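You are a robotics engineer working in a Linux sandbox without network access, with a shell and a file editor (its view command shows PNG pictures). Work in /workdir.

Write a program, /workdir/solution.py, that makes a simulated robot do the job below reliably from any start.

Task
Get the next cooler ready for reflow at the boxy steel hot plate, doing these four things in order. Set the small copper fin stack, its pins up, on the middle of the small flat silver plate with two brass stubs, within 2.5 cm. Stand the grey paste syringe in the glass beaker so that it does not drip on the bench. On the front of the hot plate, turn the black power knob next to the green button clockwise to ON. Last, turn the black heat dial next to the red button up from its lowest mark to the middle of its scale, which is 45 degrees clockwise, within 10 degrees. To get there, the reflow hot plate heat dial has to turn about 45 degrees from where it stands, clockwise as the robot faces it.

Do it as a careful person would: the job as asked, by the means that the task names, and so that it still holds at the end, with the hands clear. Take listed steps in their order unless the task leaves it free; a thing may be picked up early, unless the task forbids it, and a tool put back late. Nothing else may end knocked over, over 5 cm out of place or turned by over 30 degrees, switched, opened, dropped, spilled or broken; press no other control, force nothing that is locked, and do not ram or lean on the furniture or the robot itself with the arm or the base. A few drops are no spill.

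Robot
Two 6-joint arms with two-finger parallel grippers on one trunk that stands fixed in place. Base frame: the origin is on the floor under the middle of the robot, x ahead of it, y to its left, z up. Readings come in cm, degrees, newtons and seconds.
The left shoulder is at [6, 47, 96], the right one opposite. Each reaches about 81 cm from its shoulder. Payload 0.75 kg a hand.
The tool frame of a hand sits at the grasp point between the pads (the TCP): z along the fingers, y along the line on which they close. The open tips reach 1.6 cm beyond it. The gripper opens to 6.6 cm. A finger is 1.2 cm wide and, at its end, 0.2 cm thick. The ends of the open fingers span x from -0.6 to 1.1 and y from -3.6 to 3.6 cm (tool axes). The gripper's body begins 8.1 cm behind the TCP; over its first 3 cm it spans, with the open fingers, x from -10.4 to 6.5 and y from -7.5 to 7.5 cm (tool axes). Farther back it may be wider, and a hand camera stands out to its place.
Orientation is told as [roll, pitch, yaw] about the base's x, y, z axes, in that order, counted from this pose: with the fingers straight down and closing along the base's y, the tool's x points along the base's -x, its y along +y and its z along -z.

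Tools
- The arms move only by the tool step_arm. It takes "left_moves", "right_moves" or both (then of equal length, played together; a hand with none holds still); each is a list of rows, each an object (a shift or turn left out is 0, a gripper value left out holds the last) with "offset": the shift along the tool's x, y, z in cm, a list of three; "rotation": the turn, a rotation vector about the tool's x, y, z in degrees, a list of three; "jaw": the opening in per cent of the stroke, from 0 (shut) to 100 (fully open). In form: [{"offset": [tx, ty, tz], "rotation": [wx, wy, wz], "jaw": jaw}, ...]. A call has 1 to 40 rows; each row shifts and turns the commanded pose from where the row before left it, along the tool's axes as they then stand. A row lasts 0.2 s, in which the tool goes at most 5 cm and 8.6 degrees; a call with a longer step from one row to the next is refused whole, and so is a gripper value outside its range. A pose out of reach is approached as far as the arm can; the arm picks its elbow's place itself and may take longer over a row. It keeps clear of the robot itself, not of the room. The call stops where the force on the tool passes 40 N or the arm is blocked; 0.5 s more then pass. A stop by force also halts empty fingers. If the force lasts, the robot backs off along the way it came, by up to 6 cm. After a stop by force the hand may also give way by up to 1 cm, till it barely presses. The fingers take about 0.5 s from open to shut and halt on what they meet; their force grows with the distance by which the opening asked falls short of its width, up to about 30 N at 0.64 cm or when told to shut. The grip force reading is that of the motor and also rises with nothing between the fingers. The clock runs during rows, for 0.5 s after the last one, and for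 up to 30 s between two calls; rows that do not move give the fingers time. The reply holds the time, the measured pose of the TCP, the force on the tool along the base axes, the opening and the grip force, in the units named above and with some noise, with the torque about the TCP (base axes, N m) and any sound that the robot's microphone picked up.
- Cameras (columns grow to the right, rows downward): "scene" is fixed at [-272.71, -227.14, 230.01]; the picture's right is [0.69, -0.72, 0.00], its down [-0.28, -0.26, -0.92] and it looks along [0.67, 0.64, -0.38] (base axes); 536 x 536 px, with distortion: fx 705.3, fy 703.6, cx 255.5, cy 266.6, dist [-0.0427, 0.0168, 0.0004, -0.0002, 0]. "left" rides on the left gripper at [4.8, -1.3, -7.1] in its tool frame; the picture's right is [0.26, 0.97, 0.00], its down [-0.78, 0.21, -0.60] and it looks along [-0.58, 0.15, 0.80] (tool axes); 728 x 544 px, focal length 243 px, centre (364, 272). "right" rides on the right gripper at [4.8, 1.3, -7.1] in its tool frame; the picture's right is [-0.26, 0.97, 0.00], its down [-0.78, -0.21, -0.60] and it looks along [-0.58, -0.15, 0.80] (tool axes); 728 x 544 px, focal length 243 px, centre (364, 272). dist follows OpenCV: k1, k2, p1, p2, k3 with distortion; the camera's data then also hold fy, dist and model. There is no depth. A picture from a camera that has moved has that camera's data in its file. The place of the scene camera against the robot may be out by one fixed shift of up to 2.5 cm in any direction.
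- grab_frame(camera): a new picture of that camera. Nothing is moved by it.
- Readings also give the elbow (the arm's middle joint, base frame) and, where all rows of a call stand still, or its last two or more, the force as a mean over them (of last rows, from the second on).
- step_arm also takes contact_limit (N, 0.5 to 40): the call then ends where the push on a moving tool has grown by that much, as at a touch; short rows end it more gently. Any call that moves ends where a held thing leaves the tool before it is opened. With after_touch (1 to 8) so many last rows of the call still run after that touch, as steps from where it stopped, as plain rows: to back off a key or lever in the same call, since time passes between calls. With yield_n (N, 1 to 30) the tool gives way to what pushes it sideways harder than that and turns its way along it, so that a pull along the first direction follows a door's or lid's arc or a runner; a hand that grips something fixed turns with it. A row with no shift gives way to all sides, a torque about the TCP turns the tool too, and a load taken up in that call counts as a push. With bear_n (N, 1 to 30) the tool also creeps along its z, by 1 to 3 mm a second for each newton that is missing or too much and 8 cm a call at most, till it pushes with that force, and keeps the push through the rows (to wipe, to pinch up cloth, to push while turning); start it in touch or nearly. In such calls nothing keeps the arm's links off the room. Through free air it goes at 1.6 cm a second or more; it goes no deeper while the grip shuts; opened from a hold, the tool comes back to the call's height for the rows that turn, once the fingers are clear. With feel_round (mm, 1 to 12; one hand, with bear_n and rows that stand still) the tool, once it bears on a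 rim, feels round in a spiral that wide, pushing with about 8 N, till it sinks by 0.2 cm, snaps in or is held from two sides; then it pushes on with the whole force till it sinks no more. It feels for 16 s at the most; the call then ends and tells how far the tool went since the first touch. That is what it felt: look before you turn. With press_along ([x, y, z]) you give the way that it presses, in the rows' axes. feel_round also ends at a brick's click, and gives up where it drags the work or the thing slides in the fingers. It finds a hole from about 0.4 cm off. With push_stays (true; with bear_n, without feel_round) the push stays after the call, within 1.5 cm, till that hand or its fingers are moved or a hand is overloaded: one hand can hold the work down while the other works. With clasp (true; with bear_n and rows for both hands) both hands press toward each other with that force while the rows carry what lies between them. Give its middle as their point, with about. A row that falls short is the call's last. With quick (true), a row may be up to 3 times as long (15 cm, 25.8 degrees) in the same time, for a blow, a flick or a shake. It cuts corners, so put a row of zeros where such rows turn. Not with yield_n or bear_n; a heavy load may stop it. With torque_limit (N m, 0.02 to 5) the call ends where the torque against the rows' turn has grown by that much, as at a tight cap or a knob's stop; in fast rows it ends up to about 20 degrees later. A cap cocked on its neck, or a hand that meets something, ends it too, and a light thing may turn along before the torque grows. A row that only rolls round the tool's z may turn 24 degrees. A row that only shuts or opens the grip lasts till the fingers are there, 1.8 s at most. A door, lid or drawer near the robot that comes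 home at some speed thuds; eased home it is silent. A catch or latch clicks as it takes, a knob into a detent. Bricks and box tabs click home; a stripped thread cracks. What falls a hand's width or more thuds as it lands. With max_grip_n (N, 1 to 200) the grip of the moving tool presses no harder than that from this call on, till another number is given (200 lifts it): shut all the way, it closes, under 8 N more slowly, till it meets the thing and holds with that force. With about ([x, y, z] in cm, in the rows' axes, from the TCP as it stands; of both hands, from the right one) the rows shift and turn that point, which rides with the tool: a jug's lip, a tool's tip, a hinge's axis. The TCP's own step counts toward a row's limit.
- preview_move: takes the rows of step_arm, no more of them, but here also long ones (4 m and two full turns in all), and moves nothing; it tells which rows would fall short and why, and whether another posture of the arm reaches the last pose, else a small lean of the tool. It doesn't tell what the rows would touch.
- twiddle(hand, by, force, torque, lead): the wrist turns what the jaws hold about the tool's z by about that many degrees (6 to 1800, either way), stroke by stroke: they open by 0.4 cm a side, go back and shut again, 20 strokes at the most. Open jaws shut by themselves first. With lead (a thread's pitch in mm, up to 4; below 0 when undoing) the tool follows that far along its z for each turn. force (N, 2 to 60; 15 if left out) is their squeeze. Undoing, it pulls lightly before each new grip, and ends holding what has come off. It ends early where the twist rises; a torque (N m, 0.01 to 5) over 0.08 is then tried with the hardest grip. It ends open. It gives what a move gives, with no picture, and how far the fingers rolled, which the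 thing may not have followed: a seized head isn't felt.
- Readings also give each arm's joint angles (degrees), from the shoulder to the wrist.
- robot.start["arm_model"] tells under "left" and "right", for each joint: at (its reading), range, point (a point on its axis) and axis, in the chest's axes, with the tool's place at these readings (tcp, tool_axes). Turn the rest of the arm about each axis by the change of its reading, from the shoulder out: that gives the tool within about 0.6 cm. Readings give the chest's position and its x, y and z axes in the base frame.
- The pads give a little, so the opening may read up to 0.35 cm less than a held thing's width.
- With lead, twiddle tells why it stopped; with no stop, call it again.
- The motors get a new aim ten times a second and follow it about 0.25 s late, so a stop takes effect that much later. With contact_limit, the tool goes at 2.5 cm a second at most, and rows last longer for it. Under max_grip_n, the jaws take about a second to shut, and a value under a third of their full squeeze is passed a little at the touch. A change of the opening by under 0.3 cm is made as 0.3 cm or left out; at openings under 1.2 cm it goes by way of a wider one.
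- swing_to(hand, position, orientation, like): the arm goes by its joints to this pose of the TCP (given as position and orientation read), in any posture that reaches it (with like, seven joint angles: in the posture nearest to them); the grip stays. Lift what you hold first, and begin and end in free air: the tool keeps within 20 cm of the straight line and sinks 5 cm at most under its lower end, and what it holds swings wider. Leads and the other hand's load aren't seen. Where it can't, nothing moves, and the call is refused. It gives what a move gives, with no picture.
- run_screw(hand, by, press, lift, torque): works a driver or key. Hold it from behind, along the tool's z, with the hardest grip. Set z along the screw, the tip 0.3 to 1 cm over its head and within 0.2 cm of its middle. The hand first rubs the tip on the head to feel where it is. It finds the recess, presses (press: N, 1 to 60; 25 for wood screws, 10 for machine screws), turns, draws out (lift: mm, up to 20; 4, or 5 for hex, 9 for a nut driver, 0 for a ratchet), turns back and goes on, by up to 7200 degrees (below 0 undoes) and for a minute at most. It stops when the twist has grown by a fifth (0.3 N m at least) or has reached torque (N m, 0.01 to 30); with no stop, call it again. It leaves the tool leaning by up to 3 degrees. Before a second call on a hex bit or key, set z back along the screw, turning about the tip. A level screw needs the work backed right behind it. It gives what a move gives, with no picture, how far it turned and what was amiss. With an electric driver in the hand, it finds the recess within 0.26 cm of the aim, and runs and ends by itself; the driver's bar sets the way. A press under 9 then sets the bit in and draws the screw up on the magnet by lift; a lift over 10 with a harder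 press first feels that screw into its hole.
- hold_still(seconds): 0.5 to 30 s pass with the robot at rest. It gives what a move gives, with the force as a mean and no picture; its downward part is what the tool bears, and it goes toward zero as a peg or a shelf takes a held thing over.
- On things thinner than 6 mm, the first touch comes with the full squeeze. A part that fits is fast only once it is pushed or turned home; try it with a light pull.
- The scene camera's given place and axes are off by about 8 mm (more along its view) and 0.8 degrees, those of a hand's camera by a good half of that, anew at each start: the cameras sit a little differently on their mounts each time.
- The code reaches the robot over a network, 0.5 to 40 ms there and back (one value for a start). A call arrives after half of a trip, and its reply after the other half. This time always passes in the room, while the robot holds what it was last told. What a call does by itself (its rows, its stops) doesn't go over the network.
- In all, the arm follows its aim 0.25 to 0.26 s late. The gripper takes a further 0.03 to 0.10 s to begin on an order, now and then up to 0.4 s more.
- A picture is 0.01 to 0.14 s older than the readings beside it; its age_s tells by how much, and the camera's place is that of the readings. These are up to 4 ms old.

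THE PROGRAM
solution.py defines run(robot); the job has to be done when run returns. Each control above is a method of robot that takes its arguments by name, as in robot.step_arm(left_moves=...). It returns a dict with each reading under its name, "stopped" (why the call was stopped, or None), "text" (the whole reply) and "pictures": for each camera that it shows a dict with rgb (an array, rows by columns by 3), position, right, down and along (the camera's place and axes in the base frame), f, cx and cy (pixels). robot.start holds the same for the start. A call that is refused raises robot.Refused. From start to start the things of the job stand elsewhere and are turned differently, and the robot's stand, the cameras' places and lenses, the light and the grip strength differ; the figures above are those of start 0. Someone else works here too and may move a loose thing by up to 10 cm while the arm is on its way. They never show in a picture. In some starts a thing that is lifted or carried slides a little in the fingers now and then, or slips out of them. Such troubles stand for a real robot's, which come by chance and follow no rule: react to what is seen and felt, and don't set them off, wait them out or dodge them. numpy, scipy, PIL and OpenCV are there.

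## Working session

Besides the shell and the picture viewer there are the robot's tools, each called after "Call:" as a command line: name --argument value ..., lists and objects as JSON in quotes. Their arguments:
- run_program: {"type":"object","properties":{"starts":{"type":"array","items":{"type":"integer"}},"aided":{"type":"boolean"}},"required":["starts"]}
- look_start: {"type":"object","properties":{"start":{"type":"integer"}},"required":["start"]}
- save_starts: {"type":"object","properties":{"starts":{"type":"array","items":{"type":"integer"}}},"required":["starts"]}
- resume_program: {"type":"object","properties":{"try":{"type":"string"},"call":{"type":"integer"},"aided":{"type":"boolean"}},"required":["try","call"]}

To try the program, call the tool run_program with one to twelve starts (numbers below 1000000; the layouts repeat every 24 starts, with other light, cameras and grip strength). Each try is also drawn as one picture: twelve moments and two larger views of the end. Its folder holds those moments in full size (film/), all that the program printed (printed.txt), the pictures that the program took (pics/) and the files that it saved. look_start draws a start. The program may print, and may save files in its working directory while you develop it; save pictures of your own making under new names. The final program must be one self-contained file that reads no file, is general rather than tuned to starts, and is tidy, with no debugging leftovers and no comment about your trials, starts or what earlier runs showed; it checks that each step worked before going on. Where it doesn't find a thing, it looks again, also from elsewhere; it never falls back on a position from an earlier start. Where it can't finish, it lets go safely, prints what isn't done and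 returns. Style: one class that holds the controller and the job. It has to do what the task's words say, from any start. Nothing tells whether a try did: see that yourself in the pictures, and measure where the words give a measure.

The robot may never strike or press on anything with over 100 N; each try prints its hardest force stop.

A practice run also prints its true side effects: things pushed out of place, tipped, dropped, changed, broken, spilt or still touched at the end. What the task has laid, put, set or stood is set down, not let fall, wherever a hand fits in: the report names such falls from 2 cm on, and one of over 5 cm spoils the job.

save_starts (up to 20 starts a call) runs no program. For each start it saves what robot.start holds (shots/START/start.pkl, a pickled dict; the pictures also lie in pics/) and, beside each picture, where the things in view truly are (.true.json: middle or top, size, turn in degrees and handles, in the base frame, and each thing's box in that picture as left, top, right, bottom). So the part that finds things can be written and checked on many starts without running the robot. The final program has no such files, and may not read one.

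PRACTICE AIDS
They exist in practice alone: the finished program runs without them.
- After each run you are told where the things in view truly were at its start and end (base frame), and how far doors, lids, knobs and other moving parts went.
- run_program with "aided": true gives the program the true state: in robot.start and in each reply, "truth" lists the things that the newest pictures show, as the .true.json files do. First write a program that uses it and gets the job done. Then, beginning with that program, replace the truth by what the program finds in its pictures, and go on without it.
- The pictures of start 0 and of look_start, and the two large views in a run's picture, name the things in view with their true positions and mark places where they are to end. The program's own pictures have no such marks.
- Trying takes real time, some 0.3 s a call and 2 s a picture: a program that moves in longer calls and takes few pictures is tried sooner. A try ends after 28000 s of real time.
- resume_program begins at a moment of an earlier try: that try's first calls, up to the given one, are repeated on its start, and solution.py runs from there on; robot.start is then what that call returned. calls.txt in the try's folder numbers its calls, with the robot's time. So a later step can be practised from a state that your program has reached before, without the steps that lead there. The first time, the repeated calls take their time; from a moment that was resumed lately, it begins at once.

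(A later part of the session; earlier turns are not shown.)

```bash
cd /workdir; ls; wc -l src/*.py; cat src/a_head.py src/b_model.py
```

```text
__pycache__
ana.py
dev.py
devjob.py
fing.py
fit1.py
fit2.py
kin.py
lay.py
lg.sh
meas.py
mont.py
off.py
pics
runs
sfm.py
sheet.py
shots
solution.py
src
start0
sub.py
summ.py
tmp
  116 src/a_head.py
  184 src/b_model.py
  222 src/c_calib.py
  109 src/d_find.py
  276 src/e_move.py
  248 src/f_stack.py
   88 src/g_syringe.py
  138 src/h_knob.py
 1381 total
"""Gets a cooler ready for reflow with two arms and their hand cameras.

Lengths are in cm, angles in degrees, poses are 4 x 4 matrices. The job is planned in the bench
frame: its origin lies on the bench under the middle of the hot plate's front panel, x runs into
the panel, y to the left and z up.
"""
from contextlib import suppress
from itertools import combinations_with_replacement, product
from types import SimpleNamespace

import cv2
import numpy as np
from scipy import fft
from scipy.optimize import least_squares
from scipy.spatial.transform import Rotation

X, Y, Z = range(3)
inv = np.linalg.inv
norm = np.linalg.norm


def shift(x=0.0, y=0.0, z=0.0):
    pose = np.tile(np.eye(4), np.broadcast(x, y, z).shape + (1, 1))
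    pose[..., X, 3], pose[..., Y, 3], pose[..., Z, 3] = x, y, z
    return pose


def turn(axis, degrees):
    angle = np.radians(degrees)
    i, j = (axis + 1) % 3, (axis + 2) % 3
    pose = np.tile(np.eye(4), np.shape(angle) + (1, 1))
    pose[..., i, i] = pose[..., j, j] = np.cos(angle)
    pose[..., j, i], pose[..., i, j] = np.sin(angle), -np.sin(angle)
    return pose


def screw(vector):
    """The pose for a shift and a rotation vector."""
    pose = shift(*vector[:3])
    pose[:3, :3] = Rotation.from_rotvec(vector[3:], degrees=True).as_matrix()
    return pose


def unscrew(pose):
    return np.r_[pose[:3, 3], Rotation.from_matrix(pose[:3, :3]).as_rotvec(degrees=True)]


def lying(x, y, yaw, z=0.0):
    return shift(x, y, z) @ turn(Z, yaw)


def carry(pose, points):
    return np.asarray(points) @ np.swapaxes(pose[..., :3, :3], -1, -2) + pose[..., None, :3, 3]


def grid(*axes):
    return np.array(list(product(*axes)), float)


def disc(axis, level, size, centre=(0.0, 0.0), count=20):
    angle = np.linspace(0, 2 * np.pi, count, endpoint=False)
    return np.insert(size * np.c_[np.cos(angle), np.sin(angle)] + centre, axis, level, axis=1)


def arc(y, x):
    return np.degrees(np.arctan2(y, x))


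def wrap(angle, period=360.0):
    return (angle + period / 2) % period - period / 2


# The arms.
SIDE = {"left": 1, "right": -1}
OTHER = {"left": "right", "right": "left"}
SHOULDER = {hand: np.array([6.0, 47.0 * side, 96.0]) for hand, side in SIDE.items()}
UPPER_ARM, ELBOW_SET, FOREARM, HAND = 30.0, 5.96, 30.0, 19.97
JOINT_LOW = np.array([-120.0, -95.0, 31.0, -165.0, 14.0, -165.0])
JOINT_HIGH = np.array([120.0, 66.0, 165.0, 165.0, 120.0, 165.0])
DOWN = turn(Y, 180.0)
STROKE, TIP = 6.6, 1.6

# The shoulder gives so many degrees per N cm, and sags so many per cm of the arm's radius. To rise or to sink,
# its command has to lead by a fixed part and by a part that grows with the radius.
SHOULDER_GIVE, SAG = 0.0037, 0.022
SHOULDER_LEAD, LEAD_PER_CM = np.array([-0.2, 0.35]), np.array([-0.045, -0.013])

# How far the six joint readings and the shift and turn of a hand camera's mount may be out.
ARM_DOUBT = np.array([1.2, 1.2, 1.5, 3.0, 2.5, 3.0, 0.45, 0.45, 0.45, 0.3, 0.3, 0.3])


def links(hand, joints):
    """The frames of elbow, wrist and tool in the base frame."""
    q, sign = np.moveaxis(joints, -1, 0), -SIDE[hand]
    elbow = shift(*SHOULDER[hand]) @ turn(Z, sign * q[0]) @ turn(Y, q[1]) @ shift(ELBOW_SET, 0, UPPER_ARM)
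    wrist = elbow @ turn(Y, q[2]) @ shift(z=FOREARM) @ turn(Z, sign * q[3])
    return elbow, wrist, wrist @ turn(Y, q[4]) @ turn(Z, sign * q[5]) @ shift(z=HAND)


def radius(hand, joints):
    return norm((links(hand, joints)[2][:3, 3] - SHOULDER[hand])[:2])


def joints_for(hand, pose):
    """The joint angles for a tool pose in the base frame; past its reach the arm is straight."""
    x, y, z = np.moveaxis(pose[..., :3, 3] - HAND * pose[..., :3, Z] - SHOULDER[hand], -1, 0)
    upper, crook = np.hypot(UPPER_ARM, ELBOW_SET), arc(ELBOW_SET, UPPER_ARM)
    cosine = (x * x + y * y + z * z - upper ** 2 - FOREARM ** 2) / (2 * upper * FOREARM)
    bend = np.arccos(np.clip(cosine, -1, 1))
    lean = arc(np.hypot(x, y), z) - arc(FOREARM * np.sin(bend), upper + FOREARM * np.cos(bend)) - crook
    elbow, sign = np.degrees(bend) + crook, -SIDE[hand]
    rest = turn(Y, -lean - elbow) @ turn(Z, -arc(y, x)) @ pose
    return np.stack([sign * arc(y, x), lean, elbow, sign * arc(rest[..., 1, 2], rest[..., 0, 2]),
                     np.degrees(np.arccos(np.clip(rest[..., 2, 2], -1, 1))),
                     sign * arc(rest[..., 2, 1], -rest[..., 2, 0])], axis=-1)


def part(points, channel="grey", inside=1, grain=0.1):
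    """A convex piece of an outline, true to within its grain; inside it is lighter (1), darker (-1) or either (0)."""
    return SimpleNamespace(points=np.vstack(points), channel=channel, inside=inside, grain=grain)


# The hot plate.
GREEN, RED = np.array([-0.75, 2.23, 4.8]), np.array([-0.75, -3.4, 4.8])
BUTTON_WIDTH = 2.3
KNOBS = {"power knob": np.array([0.0, 9.8, 4.67]), "heat dial": np.array([0.0, -10.8, 5.85])}
HOT_PLATE = [
    part([grid([0.0], [-1.8, 8.78], [8.14, 10.81])], inside=-1, grain=0.0),
    part([grid([0.09], [-14.3, 14.3], [1.5, 11.62])], grain=0.0),
    part([grid([2.14], [-13.0, 13.05], [14.87]), grid([26.0], [-13.0, 13.05], [15.08])], inside=0, grain=0.0),
]
SKIRT = [part([disc(X, 0.0, 1.83, count=32), disc(X, -0.8, 1.46, count=32)], inside=-1, grain=0.04)]
POINTER = [part([grid([-2.47], [-0.15, 0.15], [0.26, 1.52])], grain=0.04)]


def block(half_length, half_width, bottom, top, middle=0.0):
    return grid([middle - half_length, middle + half_length], [-half_width, half_width], [bottom, top])


def shell(xs, ys, zs):
    """Points about 1.6 cm apart on the faces of a box."""
    points = grid(*(np.linspace(low, high, int((high - low) / 1.8) + 2) for low, high in (xs, ys, zs)))
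    return points[((points == points.min(axis=0)) | (points == points.max(axis=0))).any(axis=1)]


def patch(x0, x1, y0, y1):
    return grid(np.arange(x0, x1 + 0.01, 0.1), np.arange(y0, y1 + 0.01, 0.1))


def surround(x0, x1, half_width, gap):
    """The inside of a rectangle, followed by a strip beyond each of its sides."""
    w = half_width
    return [patch(x0, x1, -w, w), patch(x0, x1, w + gap, w + gap + 0.7), patch(x0, x1, -w - gap - 0.7, -w - gap),
            patch(x1 + gap, x1 + gap + 0.7, -w, w), patch(x0 - gap - 0.7, x0 - gap, -w, w)]


# The loose things: their outlines, and the patches at some level by which they are first spotted.
STACK, PLATE, SYRINGE, BEAKER = "fin stack", "cold plate", "syringe", "beaker"
STACK_HEIGHT, PLATE_HEIGHT, BARREL, RIM, RIM_HEIGHT = 2.3, 1.4, 0.9, 3.5, 9.45
THINGS = {
    STACK: SimpleNamespace(
        parts=[part([block(4.0, 3.0, 0.0, 0.3)], "copper"), part([block(3.5, 2.5, 0.3, STACK_HEIGHT)], "copper")],
        level=1.0, patches=surround(-3.7, 3.7, 2.7, 0.8), period=180.0, proof=0.5,
        width=5.0, jaw=STROKE, skin=shell((-4.0, 4.0), (-3.0, 3.0), (0.0, STACK_HEIGHT))),
    PLATE: SimpleNamespace(
        parts=[part([block(5.0, 3.5, PLATE_HEIGHT, PLATE_HEIGHT)])],
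        level=PLATE_HEIGHT, patches=surround(-4.7, 4.7, 3.2, 0.7), period=180.0, proof=0.62),
    SYRINGE: SimpleNamespace(
        parts=[part([disc(X, -5.0, BARREL, (0, BARREL)), disc(X, 3.0, BARREL, (0, BARREL)), disc(X, 3.8, 0.25, (0, BARREL))]),
               part([block(0.15, 1.5, 0.0, 1.8, -5.15)]),
               part([disc(X, 3.8, 0.2, (0, BARREL)), disc(X, 5.3, 0.2, (0, BARREL))])],
        level=1.0, patches=surround(-5.0, 3.4, 0.5, 0.8)[:3] + [patch(4.0, 5.3, 0.7, 1.3), patch(-6.8, -6.0, -1, 1)],
        period=360.0, proof=0.62, width=2 * BARREL, jaw=3.6,
        skin=np.vstack([disc(X, x, size, (0, BARREL), 8) for x, size in
                        zip((-5.3, -5.0, -3.4, -1.8, -0.2, 1.4, 3.0, 5.3), (1.5, *[BARREL] * 6, 0.2))])),
    BEAKER: SimpleNamespace(
        parts=[part([disc(Z, RIM_HEIGHT, RIM + 0.12, count=32)], "lines")],
        level=RIM_HEIGHT, patches=[disc(Z, 0, size, count=200)[:, :2] for size in (RIM, RIM - 0.7, RIM + 0.7)],
        period=0.01, proof=0.48),
}
BULK = {STACK: (4.0, 3.0, STACK_HEIGHT / 2), PLATE: (5.5, 3.5, PLATE_HEIGHT / 2), SYRINGE: (5.3, 1.2, BARREL)}
CELL = 0.25
MAP_X, MAP_Y = np.arange(-36.0, 12.0, CELL), np.arange(-48.0, 48.0, CELL)
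MAP = np.dstack(np.meshgrid(MAP_X, MAP_Y, [0.0], indexing="ij"))

# A finger, with y counted from its pad: its outline toward the camera, and its hull.
FINGER_EDGE = np.array([[-1.79, 0.43, -2.95], [-0.18, 0.0, 1.58], [0.82, 0.03, 1.64], [1.19, 1.11, -0.45]])
FINGER = np.vstack([grid([-0.2, 0.85], [0.0, 0.2], [TIP]), grid([-1.1, 1.3], [0.2, 1.25], [-1.0]),
                    grid([-2.0, 1.9], [0.5, 2.1], [-3.5]), grid([-2.4, 2.9], [0.7, 2.5], [-5.2])])
KNUCKLE = grid([-2.4, 2.9], [0.0, 2.6], [-4.6, -7.0])


def fingers(points, width):
    return [(points + [0, width / 2, 0]) * [1, side, 1] for side in (1, -1)]


def finger_distance(points, width):
    """About how far points in the tool frame lie from the fingers."""
    x, y, z = points[..., X], abs(points[..., Y]) - width / 2, points[..., Z]
    sections = FINGER.reshape(-1, 4, 3)[::-1]
    (x0, y0), (x1, y1) = ([np.interp(z, sections[:, 0, Z], sections[:, corner, axis]) for axis in (X, Y)] for corner in (0, 3))
    return np.max([x0 - x, x - x1, y0 - y, y - y1, z - TIP], axis=0)


TIPS = shift(0.33, 0.0, TIP)
FINGER_SKIN = np.vstack([FINGER[:12] + share * (FINGER[4:] - FINGER[:12]) for share in (0.0, 0.33, 0.67)]
                        + [FINGER[12:], grid([-1.8, 2.0], [0.0, 2.5], [-6.8])])
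BODY = np.vstack([shell((-1.5, 1.5), (-7.5, 7.5), (-9.3, -7.6)), shell((-3.6, 3.2), (-3.5, 3.5), (-13.0, -8.5)),
                  shell((-11.3, -6.3), (-2.3, 2.3), (-14.3, -9.3)), shell((4.0, 6.5), (-2.5, 2.5), (-9.5, -7.2))])


def box_distance(points, pose, half):
    beyond = abs(carry(inv(pose), points) - [0, 0, half[Z]]) - half
    return norm(np.maximum(beyond, 0), axis=-1) + np.minimum(beyond.max(axis=-1), 0)


def pointing(azimuth, tilt, roll=0.0):
    """The tool turned so that it points by tilt from straight down toward azimuth, its camera underneath."""
    return turn(Z, azimuth) @ turn(Y, -np.asarray(tilt)) @ DOWN @ turn(Z, roll)


RUN_UP = 6.0
SYRINGE_END, FLANGE_HEIGHT, RELEASE_JAW = 5.3, 10.7, 4.0


def stack_grasps():
    """Grasps across the fins in the stack's frame, and what each costs for being slanted or off the middle."""
    flip, tilt, along = grid((0, 180), (-12, 0, 12, 24, 34, 44), (0.0, -1.0, -2.0)).T
    tips = shift(along, 0.0, 0.7 + 0.5 * abs(np.sin(np.radians(tilt))))
    return SimpleNamespace(poses=turn(Z, flip) @ tips @ pointing(0.0, tilt) @ inv(TIPS), costs=((tilt / 40) ** 2 + along ** 2) / 2)


def syringe_grasps():
    """Grasps across the barrel, best just below the flange. Each is a hold that leans about the barrel's axis."""
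    flip, slant, spare, lean = grid((1, -1), np.arange(-20, 41, 10), (0.0, 1.2, 3.2, 5.2), SYRINGE_LEANS).T
    along = np.minimum(-4.15 + spare + 1.6 * np.tan(np.radians(np.maximum(slant + 19, 0))), 2.2)
    holds = shift(along) @ pointing(90 + 90 * flip, -flip * slant) @ inv(TIPS)
    leaning = turn(X, lean) @ holds
    tips = carry(leaning, np.vstack(fingers(FINGER, THINGS[SYRINGE].jaw)))
    depths = shift(z=(tips[..., Z].min(axis=1) + BARREL) / -leaning[:, Z, Z])
    return SimpleNamespace(poses=shift(z=BARREL) @ leaning @ depths, holds=holds @ depths, near_flange=spare < 2.0,
                           costs=(slant / 40) ** 2 + (lean / 16) ** 2 + np.minimum(spare, 1.0))


SYRINGE_LEANS = (0, -12, 12, -22, 22, -30, 30)
GRASPS = {STACK: stack_grasps(), SYRINGE: syringe_grasps()}
KNOB_JAW = 4.0


def knob_holds():
    """Holds on the pointer's half of a knob's blade in the blade's frame, and what each costs for being skewed or steep."""
    skew, tilt, roll = grid(np.arange(-30, 31, 7.5), (15, 20, 25, 30, 40, 50, 60, 70, 80), (0, 180)).T
    holds = shift(-1.8, 0.0, 0.8) @ pointing(skew, tilt, roll) @ inv(TIPS) @ shift(z=0.5 + 0.5 * np.cos(np.radians(tilt)))
    front = carry(holds, np.vstack(fingers(FINGER[:4], 0.6 * KNOB_JAW)))[..., X].max(axis=1)
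    return shift(np.minimum(-1.3 - front, 0.0)) @ holds, (skew / 15) ** 2 + ((tilt - 65) / 35) ** 2 + roll / 180


KNOB_HOLDS, KNOB_HOLD_COSTS = knob_holds()


def blade(pivot, angle):
    """The frame of a knob's blade, z along its pointer, when it is turned by some angle from its lowest mark."""
    return shift(*pivot) @ turn(X, np.asarray(angle) - 45.0)


def knob_pushes(pivot, angles, attitudes):
    """For each angle and attitude, the pose in which the shut fingertips lie behind the pointer's end of the blade."""
    turns = turn(X, 45.0 - angles)[:, None] @ attitudes
    outline = np.linspace(FINGER[:4], FINGER[4:8], 14).reshape(-1, 3)
    x, y, z = np.moveaxis(carry(turns, np.vstack(fingers(outline, 0.0))), -1, 0)
    depth = -1.25 - x.max(axis=-1)
    beside = x + depth[..., None] > -2.3
    rise = 0.7 - np.where(beside, z, np.inf).min(axis=-1)
    side = 0.4 - np.where(beside & (z + rise[..., None] < 1.55), y, np.inf).min(axis=-1)
    return blade(pivot, angles)[:, None] @ shift(depth, side, rise) @ turns


def sample(image, pixels):
    pixels = pixels.astype(np.float32)
    return cv2.remap(image, pixels[..., 0], pixels[..., 1], cv2.INTER_LINEAR)


def seek_edge(image, free, pixels, normals, reach, inside):
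    """How far along each normal the best edge lies, and how strong it is (-1 where it is hidden)."""
    steps = np.arange(-reach - 1.5, reach + 1.6, 0.5)
    track = pixels[:, None] + steps[:, None] * normals[:, None]
    profile = sample(image, track)
    slope = profile[:, :-4] - profile[:, 4:]
    slope = slope * inside if inside else abs(slope)
    best = slope[:, 1:-1].argmax(axis=1) + 1
    before, peak, after = (slope[np.arange(len(best)), best + i] for i in (-1, 0, 1))
    seen = sample(free, track).min(axis=1) > 0.99
    offset = steps[best + 2] + 0.25 * np.clip((before - after) / np.minimum(before - 2 * peak + after, -1e-6), -1, 1)
    return offset, np.where(seen, np.maximum(peak, 0.0) * (peak >= np.maximum(before, after)), -1.0)


def soften(errors):
    """Residuals whose squares make a Cauchy loss."""
    return np.sign(errors) * np.sqrt(np.log1p(errors ** 2))
```

```bash
cd /workdir; cat src/c_calib.py src/d_find.py
```

```text
class Trouble(Exception):
    """A step of the job cannot be finished."""


class Slip(Exception):
    """What a hand carried has left its fingers."""


class Job:
    def __init__(self, robot):
        self.robot = robot
        self.reading = dict(robot.start)
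        self.views = []
        self.optics = {hand: robot.start["pictures"][hand] for hand in SIDE}
        self.mount = {hand: inv(self.read_pose(hand)) @ self.read_camera(self.optics[hand]) for hand in SIDE}
        self.hands = []
        self.errors = {hand: np.zeros(12) for hand in SIDE}
        self.finger_marks = {}
        self.stand = np.zeros(4)
        self.strain = {hand: np.zeros(6) for hand in SIDE}
        self.held = {hand: None for hand in SIDE}
        self.taken = None
        self.places = {}
        self.pivots = dict(KNOBS)
        self.flange = None
        self.slack = 4.0

    # Readings

    def read_pose(self, hand):
        roll, pitch, yaw = self.reading[f"{hand}_orientation"]
        return shift(*self.reading[f"{hand}_position"]) @ turn(Z, yaw) @ turn(Y, pitch) @ turn(X, roll) @ DOWN

    @staticmethod
    def read_camera(picture):
        pose = shift(*picture["position"])
        pose[:3, :3] = np.column_stack([picture["right"], picture["down"], picture["along"]])
        return pose

    def joints(self, hand):
        return joints_for(hand, self.read_pose(hand))

    def width(self, hand):
        return self.reading[f"{hand}_grip_width"]

    @property
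    def bench(self):
        x, y, z, yaw = self.stand
        return lying(x, y, yaw, z)

    def tool(self, hand, joints=None):
        """Where the tool truly is in the bench frame at these joint readings, or at the present ones."""
        joints = self.joints(hand) if joints is None else joints
        return inv(self.bench) @ links(hand, joints + self.errors[hand][:6])[2]

    def aim_for(self, hand, pose):
        """The joint readings at which the tool truly has this pose."""
        return joints_for(hand, self.bench @ pose) - self.errors[hand][:6]

    def lens(self, hand):
        return self.mount[hand] @ screw(self.errors[hand][6:])

    def camera(self, view):
        return self.tool(view.hand, view.joints) @ self.lens(view.hand)

    def project(self, hand, camera, points):
        """The pixels at which a hand's camera sees points; its pose is given in their frame."""
        local, optics = carry(inv(camera), points), self.optics[hand]
        return local[..., :2] / np.maximum(local[..., 2:], 0.3) * optics["f"] + [optics["cx"] - 0.5, optics["cy"] - 0.5]

    # Pictures and calibration

    def snap(self, hand):
        picture = self.robot.grab_frame(camera=hand)["pictures"][hand]
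        colour = cv2.GaussianBlur(np.asarray(picture["rgb"], np.float32), (0, 0), 0.7)
        view = SimpleNamespace(hand=hand, joints=self.joints(hand), colour=colour, grey=np.log(colour.mean(axis=2) + 25.0),
                               free=self.free_pixels(hand), marks=np.zeros((0, 6)))
        tint = np.median((colour / (colour.mean(axis=2, keepdims=True) + 1.0))[::4, ::4][view.free[::4, ::4] > 0], axis=0)
        red, green, blue = np.moveaxis(colour / tint, 2, 0)
        view.copper = np.clip(np.minimum(red - (green + blue) / 2, 3 * (red - green) - 1.5 * np.maximum(green - blue, 0)) / (red + 30.0), 0.0, 0.25) * 2
        view.lines = np.minimum(cv2.morphologyEx(view.grey, cv2.MORPH_BLACKHAT, np.ones((9, 9), np.uint8)), 0.35)
        self.views.append(view)
        return view

    def free_pixels(self, hand):
        """The mask of the pixels that the fingers and their load leave free."""
        hidden = np.zeros(np.shape(self.optics[hand]["rgb"])[:2], np.uint8)
        load = [] if self.held[hand] is None else [self.held[hand]]
        for points in fingers(FINGER, self.width(hand)) + fingers(KNUCKLE, self.width(hand)) + load:
            cv2.fillConvexPoly(hidden, cv2.convexHull(self.project(hand, self.lens(hand), points).astype(np.int32)), 1)
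        return 1.0 - cv2.dilate(hidden, np.ones((9, 9), np.uint8)).astype(np.float32)

    def find_buttons(self, view):
        """The pixels of the green and the red button and the bench origin that they imply, or None."""
        red, green, blue = np.moveaxis(view.colour, 2, 0)
        camera, optics = self.bench @ self.camera(view), self.optics[view.hand]
        blobs = []
        for tinted in (green - np.maximum(red, blue) > 0.2 * (green + 25), red - np.maximum(green, blue) > 0.5 * (red + 25)):
            _, _, stats, centres = cv2.connectedComponentsWithStats(tinted.astype(np.uint8))
            blobs.append([(centre, area) for centre, (_, _, w, h, area) in zip(centres[1:], stats[1:])
                          if area > 25 and area > 0.55 * w * h and max(w, h) < 2.2 * min(w, h)])
        best, least = None, 1.0
        for pair in product(*blobs):
            pixels, areas = (np.array(values) for values in zip(*pair))
            rays = np.c_[(pixels - [optics["cx"], optics["cy"]]) / optics["f"], np.ones(2)] @ camera[:3, :3].T
            depths = np.linalg.lstsq((rays * [[1], [-1]]).T, GREEN - RED, rcond=None)[0]
            depth = depths.mean()
            if not 10 < depth < 80:
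                continue
            sizes = np.sqrt(areas * 4 / np.pi / norm(rays, axis=1)) * depth / optics["f"] / BUTTON_WIDTH
            misfit = norm(depths[0] * rays[0] - depths[1] * rays[1] - GREEN + RED) / 1.5 + abs(np.log(sizes / 0.85)).max()
            if misfit < least:
                best, least = (pixels, camera[:3, 3] + depth * rays[0] - GREEN), misfit
        return best

    def mark_fingers(self, hand):
        """Fits the camera's place on the hand to the outline of the open fingers."""
        views = [view for view in self.views if view.hand == hand]
        image = np.clip(np.max([view.grey for view in views], axis=0), np.log(60), np.log(150))
        shares = np.linspace(0.12, 0.88, 8)[:, None]
        points, normals = [], []
        for corners in fingers(FINGER_EDGE, self.width(hand)):
            pixels = self.project(hand, self.mount[hand], corners)
            for i in range(3):
                normal = (pixels[i + 1] - pixels[i])[::-1] * [-1, 1]
                points += list(corners[i] + shares * (corners[i + 1] - corners[i]))
                normals += [normal / norm(normal) * np.sign(normal @ (pixels[i] - pixels.mean(axis=0)))] * len(shares)
        points, normals = np.array(points), np.array(normals)
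        tries = grid(*[np.arange(-1.5, 1.6, 0.2)] * 3)
        pixels = self.project(hand, self.mount[hand] @ shift(*tries.T), points)
        contrast = np.clip(sample(image, pixels + 4 * normals) - sample(image, pixels - 4 * normals), -0.4, 0.4)
        self.errors[hand][6:9] = tries[np.argmax(contrast.sum(axis=1) - 0.1 * (tries ** 2).sum(axis=1))]
        for reach in (10, 6, 4, 3):
            pixels = self.project(hand, self.lens(hand), points)
            offset, strength = seek_edge(image, np.ones_like(image), pixels, normals, reach, -1)
            self.finger_marks[hand] = np.c_[points, normals, (pixels * normals).sum(axis=1) + offset][strength > 0.06]
            self.adjust(reach / 3)
        for view in views:
            view.free = self.free_pixels(hand)

    def trace(self, view, parts, pose, reach):
        """Seeks the outline of a thing in a view.

        Gives for each outline point a mark (the point in the thing's frame, the edge's normal
        in the picture and its level along that normal), how far off the edge lay, and its strength.
        """
        camera = inv(pose) @ self.camera(view)
        shapes = [(piece, self.project(view.hand, camera, piece.points).astype(np.float32)) for piece in parts
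                  if carry(inv(camera), piece.points)[:, Z].min() > 1.0]
        found = [np.zeros((0, 8))]
        for piece, pixels in shapes:
            ring = cv2.convexHull(pixels, returnPoints=False).ravel()
            starts, ends = pixels[ring], pixels[np.roll(ring, -1)]
            lengths = norm(ends - starts, axis=1)
            run = np.r_[0, np.cumsum(lengths)]
            count = int(np.clip(run[-1] / 4, 8, 70))
            marks = (np.arange(count) + 0.5) * run[-1] / count
            edge = np.searchsorted(run, marks) - 1
            share = ((marks - run[edge]) / lengths[edge])[:, None]
            points = piece.points[ring[edge]] * (1 - share) + piece.points[np.roll(ring, -1)[edge]] * share
            normals = (ends - starts)[edge, ::-1] * [1, -1] / lengths[edge, None]
            spots = self.project(view.hand, camera, points)
            zoom = np.maximum(piece.grain * self.optics[view.hand]["f"] / carry(inv(camera), points)[:, Z:], 1.0)
            offset, strength = seek_edge(getattr(view, piece.channel), view.free, spots, normals * zoom, reach, piece.inside)
            outer = np.ones(count, bool)
            for other, corners in shapes:
                if other is not piece and other.inside == piece.inside:
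                    hull = cv2.convexHull(corners)
                    outer &= [cv2.pointPolygonTest(hull, tuple(spot), True) < -1.0 for spot in spots]
            marks = np.c_[points, normals / zoom, (spots * normals / zoom).sum(axis=1) + offset, offset, strength]
            found.append(marks[outer])
        return np.vstack(found)

    def adjust(self, scale):
        """Fits the joint offsets, the camera mounts and the bench frame to all marks."""
        groups = []
        for hand in SIDE:
            views = [view for view in self.views if view.hand == hand]
            if views:
                groups.append((hand, np.array([view.joints for view in views]),
                               np.repeat(np.arange(len(views)), [len(view.marks) for view in views]),
                               np.vstack([view.marks for view in views])))
        before = self.stand.copy()

        def misses(hand, cameras, marks):
            pixels = self.project(hand, cameras, marks[:, None, :3])[:, 0]
            return (pixels * marks[:, 3:5]).sum(axis=1) - marks[:, 5]

        def residuals(values):
            self.errors, self.stand = {"left": values[:12], "right": values[12:24]}, values[24:]
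            errors = []
            for hand, joints, owners, marks in groups:
                errors.append(misses(hand, (self.tool(hand, joints) @ self.lens(hand))[owners], marks))
                if hand in self.finger_marks:
                    errors.append(misses(hand, self.lens(hand), self.finger_marks[hand]))
            return np.r_[soften(np.concatenate(errors) / scale), values[:24] / np.tile(ARM_DOUBT, 2),
                         (values[24:27] - before[:3]) / 30.0, values[27] / 5.0]

        residuals(least_squares(residuals, np.r_[self.errors["left"], self.errors["right"], self.stand],
                                method="lm", x_scale=1.0, ftol=1e-4, max_nfev=600).x)

    def align(self, views, reaches):
        """Refines the calibration with the edges of the hot plate in these views."""
        for reach in reaches:
            for view in views:
                marks = self.trace(view, HOT_PLATE, np.eye(4), reach)
                view.marks = marks[marks[:, 7] > 0.06, :6]
            self.adjust(max(reach / 4, 0.6))

    def calibrate(self):
        sightings = [(view, self.find_buttons(view)) for view in self.views]
        sightings = [(view, found) for view, found in sightings if found]
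        self.stand[:3] = np.median([found[1] for _, found in sightings], axis=0)
        for hand in self.hands:
            self.mark_fingers(hand)
        for view, (pixels, _) in sightings:
            view.marks = np.tile(np.c_[np.repeat([GREEN, RED], 2, axis=0), np.tile(np.eye(2), (2, 1)), pixels.ravel()], (4, 1))
        for scale in (20.0, 5.0, 2.0):
            self.adjust(scale)
        self.align(self.views, (10, 7, 5, 3, 2))

    # Finding the loose things

    def overhead(self, views, channel, level):
        """A map of one channel at a level above the bench, against its background; unseen cells are NaN."""
        layers = []
        for view in views:
            pixels = self.project(view.hand, self.camera(view), MAP + [0, 0, level])
            layer = np.where(sample(view.free, pixels) > 0.99, sample(getattr(view, channel), pixels), np.nan)
            if np.isfinite(layer).any():
                layers.append(layer - np.nanmedian(layer))
        layers = np.sort(layers + [np.full(MAP.shape[:2], np.nan)], axis=0)
        counts = np.isfinite(layers).sum(axis=0)[None]
        return np.mean([np.take_along_axis(layers, rank, 0)[0] for rank in (np.maximum(counts - 1, 0) // 2, counts // 2)], axis=0)

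    def spot(self, name, views, height, within):
        """The likeliest few places (x, y, yaw) of a thing, within some distance of its last place."""
        thing = THINGS[name]
        chart = self.overhead(views, thing.parts[0].channel, thing.level + height)
        spectrum = fft.rfft2(np.clip(np.nan_to_num(chart), -0.1, 0.45).astype(np.float32))
        yaws, scores = np.arange(0.0, thing.period, 10.0), []
        for yaw in yaws:
            means = []
            for points in thing.patches:
                kernel = np.zeros(chart.shape, np.float32)
                np.add.at(kernel, tuple(np.rint(-turn(Z, yaw)[:2, :2] @ points.T / CELL).astype(int)), 1 / len(points))
                means.append(fft.irfft2(spectrum * fft.rfft2(kernel)))
            scores.append(means[0] - (np.max(means[1:], axis=0) + np.mean(means[1:], axis=0)) / 2)
        scores = np.array(scores)
        scores[:, (MAP[..., X] > -1.0) & (abs(MAP[..., Y]) < 16.0) | (MAP[..., X] < -30.0) | (abs(MAP[..., Y]) > 40.0)] = -1.0
        if name in self.places:
            scores[:, norm(MAP[..., :2] - self.places[name][:2], axis=-1) > within] = -1.0
        places = []
        for _ in range(5):
            k, i, j = np.unravel_index(scores.argmax(), scores.shape)
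            places.append(np.array([MAP_X[i], MAP_Y[j], yaws[k]]))
            near = np.hypot(MAP[..., X] - MAP_X[i], MAP[..., Y] - MAP_Y[j]) < 3.0
            scores[(abs(wrap(yaws - yaws[k], thing.period)) < 55)[:, None, None] & near] = -1.0
        return places

    def fit(self, parts, views, pose_of, values, doubt, reaches=(9, 6, 4, 2)):
        """Fits the values that pose a thing to its edges; also gives the share of its outline that was met."""
        cameras = [self.camera(view) for view in views]
        for reach in reaches:
            marks = [self.trace(view, parts, pose_of(values), reach) for view in views]
            strong = [found[found[:, 7] > 0.04] for found in marks]

            def misses(trial):
                return np.concatenate([(self.project(view.hand, camera, carry(pose_of(trial), found[:, :3])) * found[:, 3:5]).sum(axis=1)
                                       - found[:, 5] for camera, view, found in zip(cameras, views, strong)])

            values = least_squares(lambda trial, start=values: np.r_[soften(misses(trial) / max(reach / 3, 1.0)),
                                                                     (trial - start) / doubt],
                                   values, method="lm", x_scale=1.0, ftol=1e-3).x
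        seen = sum((found[:, 7] >= 0).sum() for found in marks)
        return values, (abs(misses(values)) < 1.5).sum() / max(seen, 0.75 * max(map(len, marks)), 20)

    def level(self, name, place):
        """The height of what a thing rests on at some place."""
        if name != STACK or PLATE not in self.places:
            return 0.0
        x, y, _ = carry(inv(lying(*self.places[PLATE])), [[*place[:2], 0.0]])[0]
        return PLATE_HEIGHT if abs(x) < 5.0 and abs(y) < 3.5 else 0.0

    def find(self, name, views, within):
        """The place (x, y, yaw, z) of a thing in these views, or None. In doubt, it is where it was."""
        tries = [(place, 0.0) for level in ((0.0, PLATE_HEIGHT) if name == STACK else (0.0,))
                 for place in self.spot(name, views, level, within) if self.level(name, place) == level]
        if name in self.places:
            tries.append((self.places[name][:3], 0.15))
        fits = []
        for start, favour in tries:
            level = self.level(name, start)
            place, share = self.fit(THINGS[name].parts, views, lambda values: lying(*values, level), start, [1.0, 1.0, 10.0])
            fits.append((share + favour * (share > THINGS[name].proof), np.r_[place, level]))
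        self.last_fits = fits
        share, place = max(fits, key=lambda result: result[0])
        return place if share > THINGS[name].proof else None

    def find_flange(self, views):
        """Where the syringe's white flange stands over the beaker's rim in all these views, or None."""
        azimuth, aside = grid(np.arange(0, 360, 10), np.arange(1.0, 3.3, 0.4)).T
        spots = lying(*self.places[BEAKER][:2], azimuth) @ shift(aside, 0.0, FLANGE_HEIGHT)
        contrasts = []
        for view in views:
            middle, round_it = (self.project(view.hand, self.camera(view), carry(spots, disc(Z, 0.0, size))) for size in (0.55, 2.2))
            contrast = np.quantile(sample(view.grey, middle), 0.25, axis=1) - np.median(sample(view.grey, round_it), axis=1)
            contrasts.append(np.where(sample(view.free, middle).min(axis=1) > 0.99, contrast, np.nan))
        contrast = np.nan_to_num(np.min(contrasts, axis=0))
        self.last_contrast = contrast.max()
        return spots[contrast.argmax(), :3, 3] if contrast.max() > 0.25 else None

    def find_pointer(self, name, view):
        """The angle of a knob in a view, or None. Also corrects the place of its pivot."""
        across = self.camera(view)[:3, :2]

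        def pose_of(values):
            return blade(KNOBS[name] + across @ values[:2], values[2])

        skirt, _ = self.fit(SKIRT, [view], pose_of, np.zeros(3), [0.5, 0.5, 1.0], (8, 5, 3))
        tries = skirt + grid((-0.12, 0.0, 0.12), (-0.12, 0.0, 0.12), np.arange(-9, 100, 3))
        lines = carry(np.array([pose_of(trial) for trial in tries]), grid([-2.47], (-0.28, 0.0, 0.28), np.linspace(0.4, 1.4, 6)))
        left, middle, right = sample(view.grey, self.project(view.hand, self.camera(view), lines)).reshape(-1, 3, 6).transpose(1, 0, 2)
        contrast = np.quantile(middle - np.maximum(left, right), 0.3, axis=1)
        values, share = self.fit(POINTER, [view], pose_of, tries[contrast.argmax()], [0.3, 0.3, 6.0], (3, 2, 2))
        self.last_pointer = contrast.max(), share, values, skirt[:2]
        if contrast.max() < 0.25 or share < 0.35 or norm(values[:2] - skirt[:2]) > 0.4:
            return None
        self.pivots[name] = pose_of((values + skirt) / 2)[:3, 3]
        return values[2]
```

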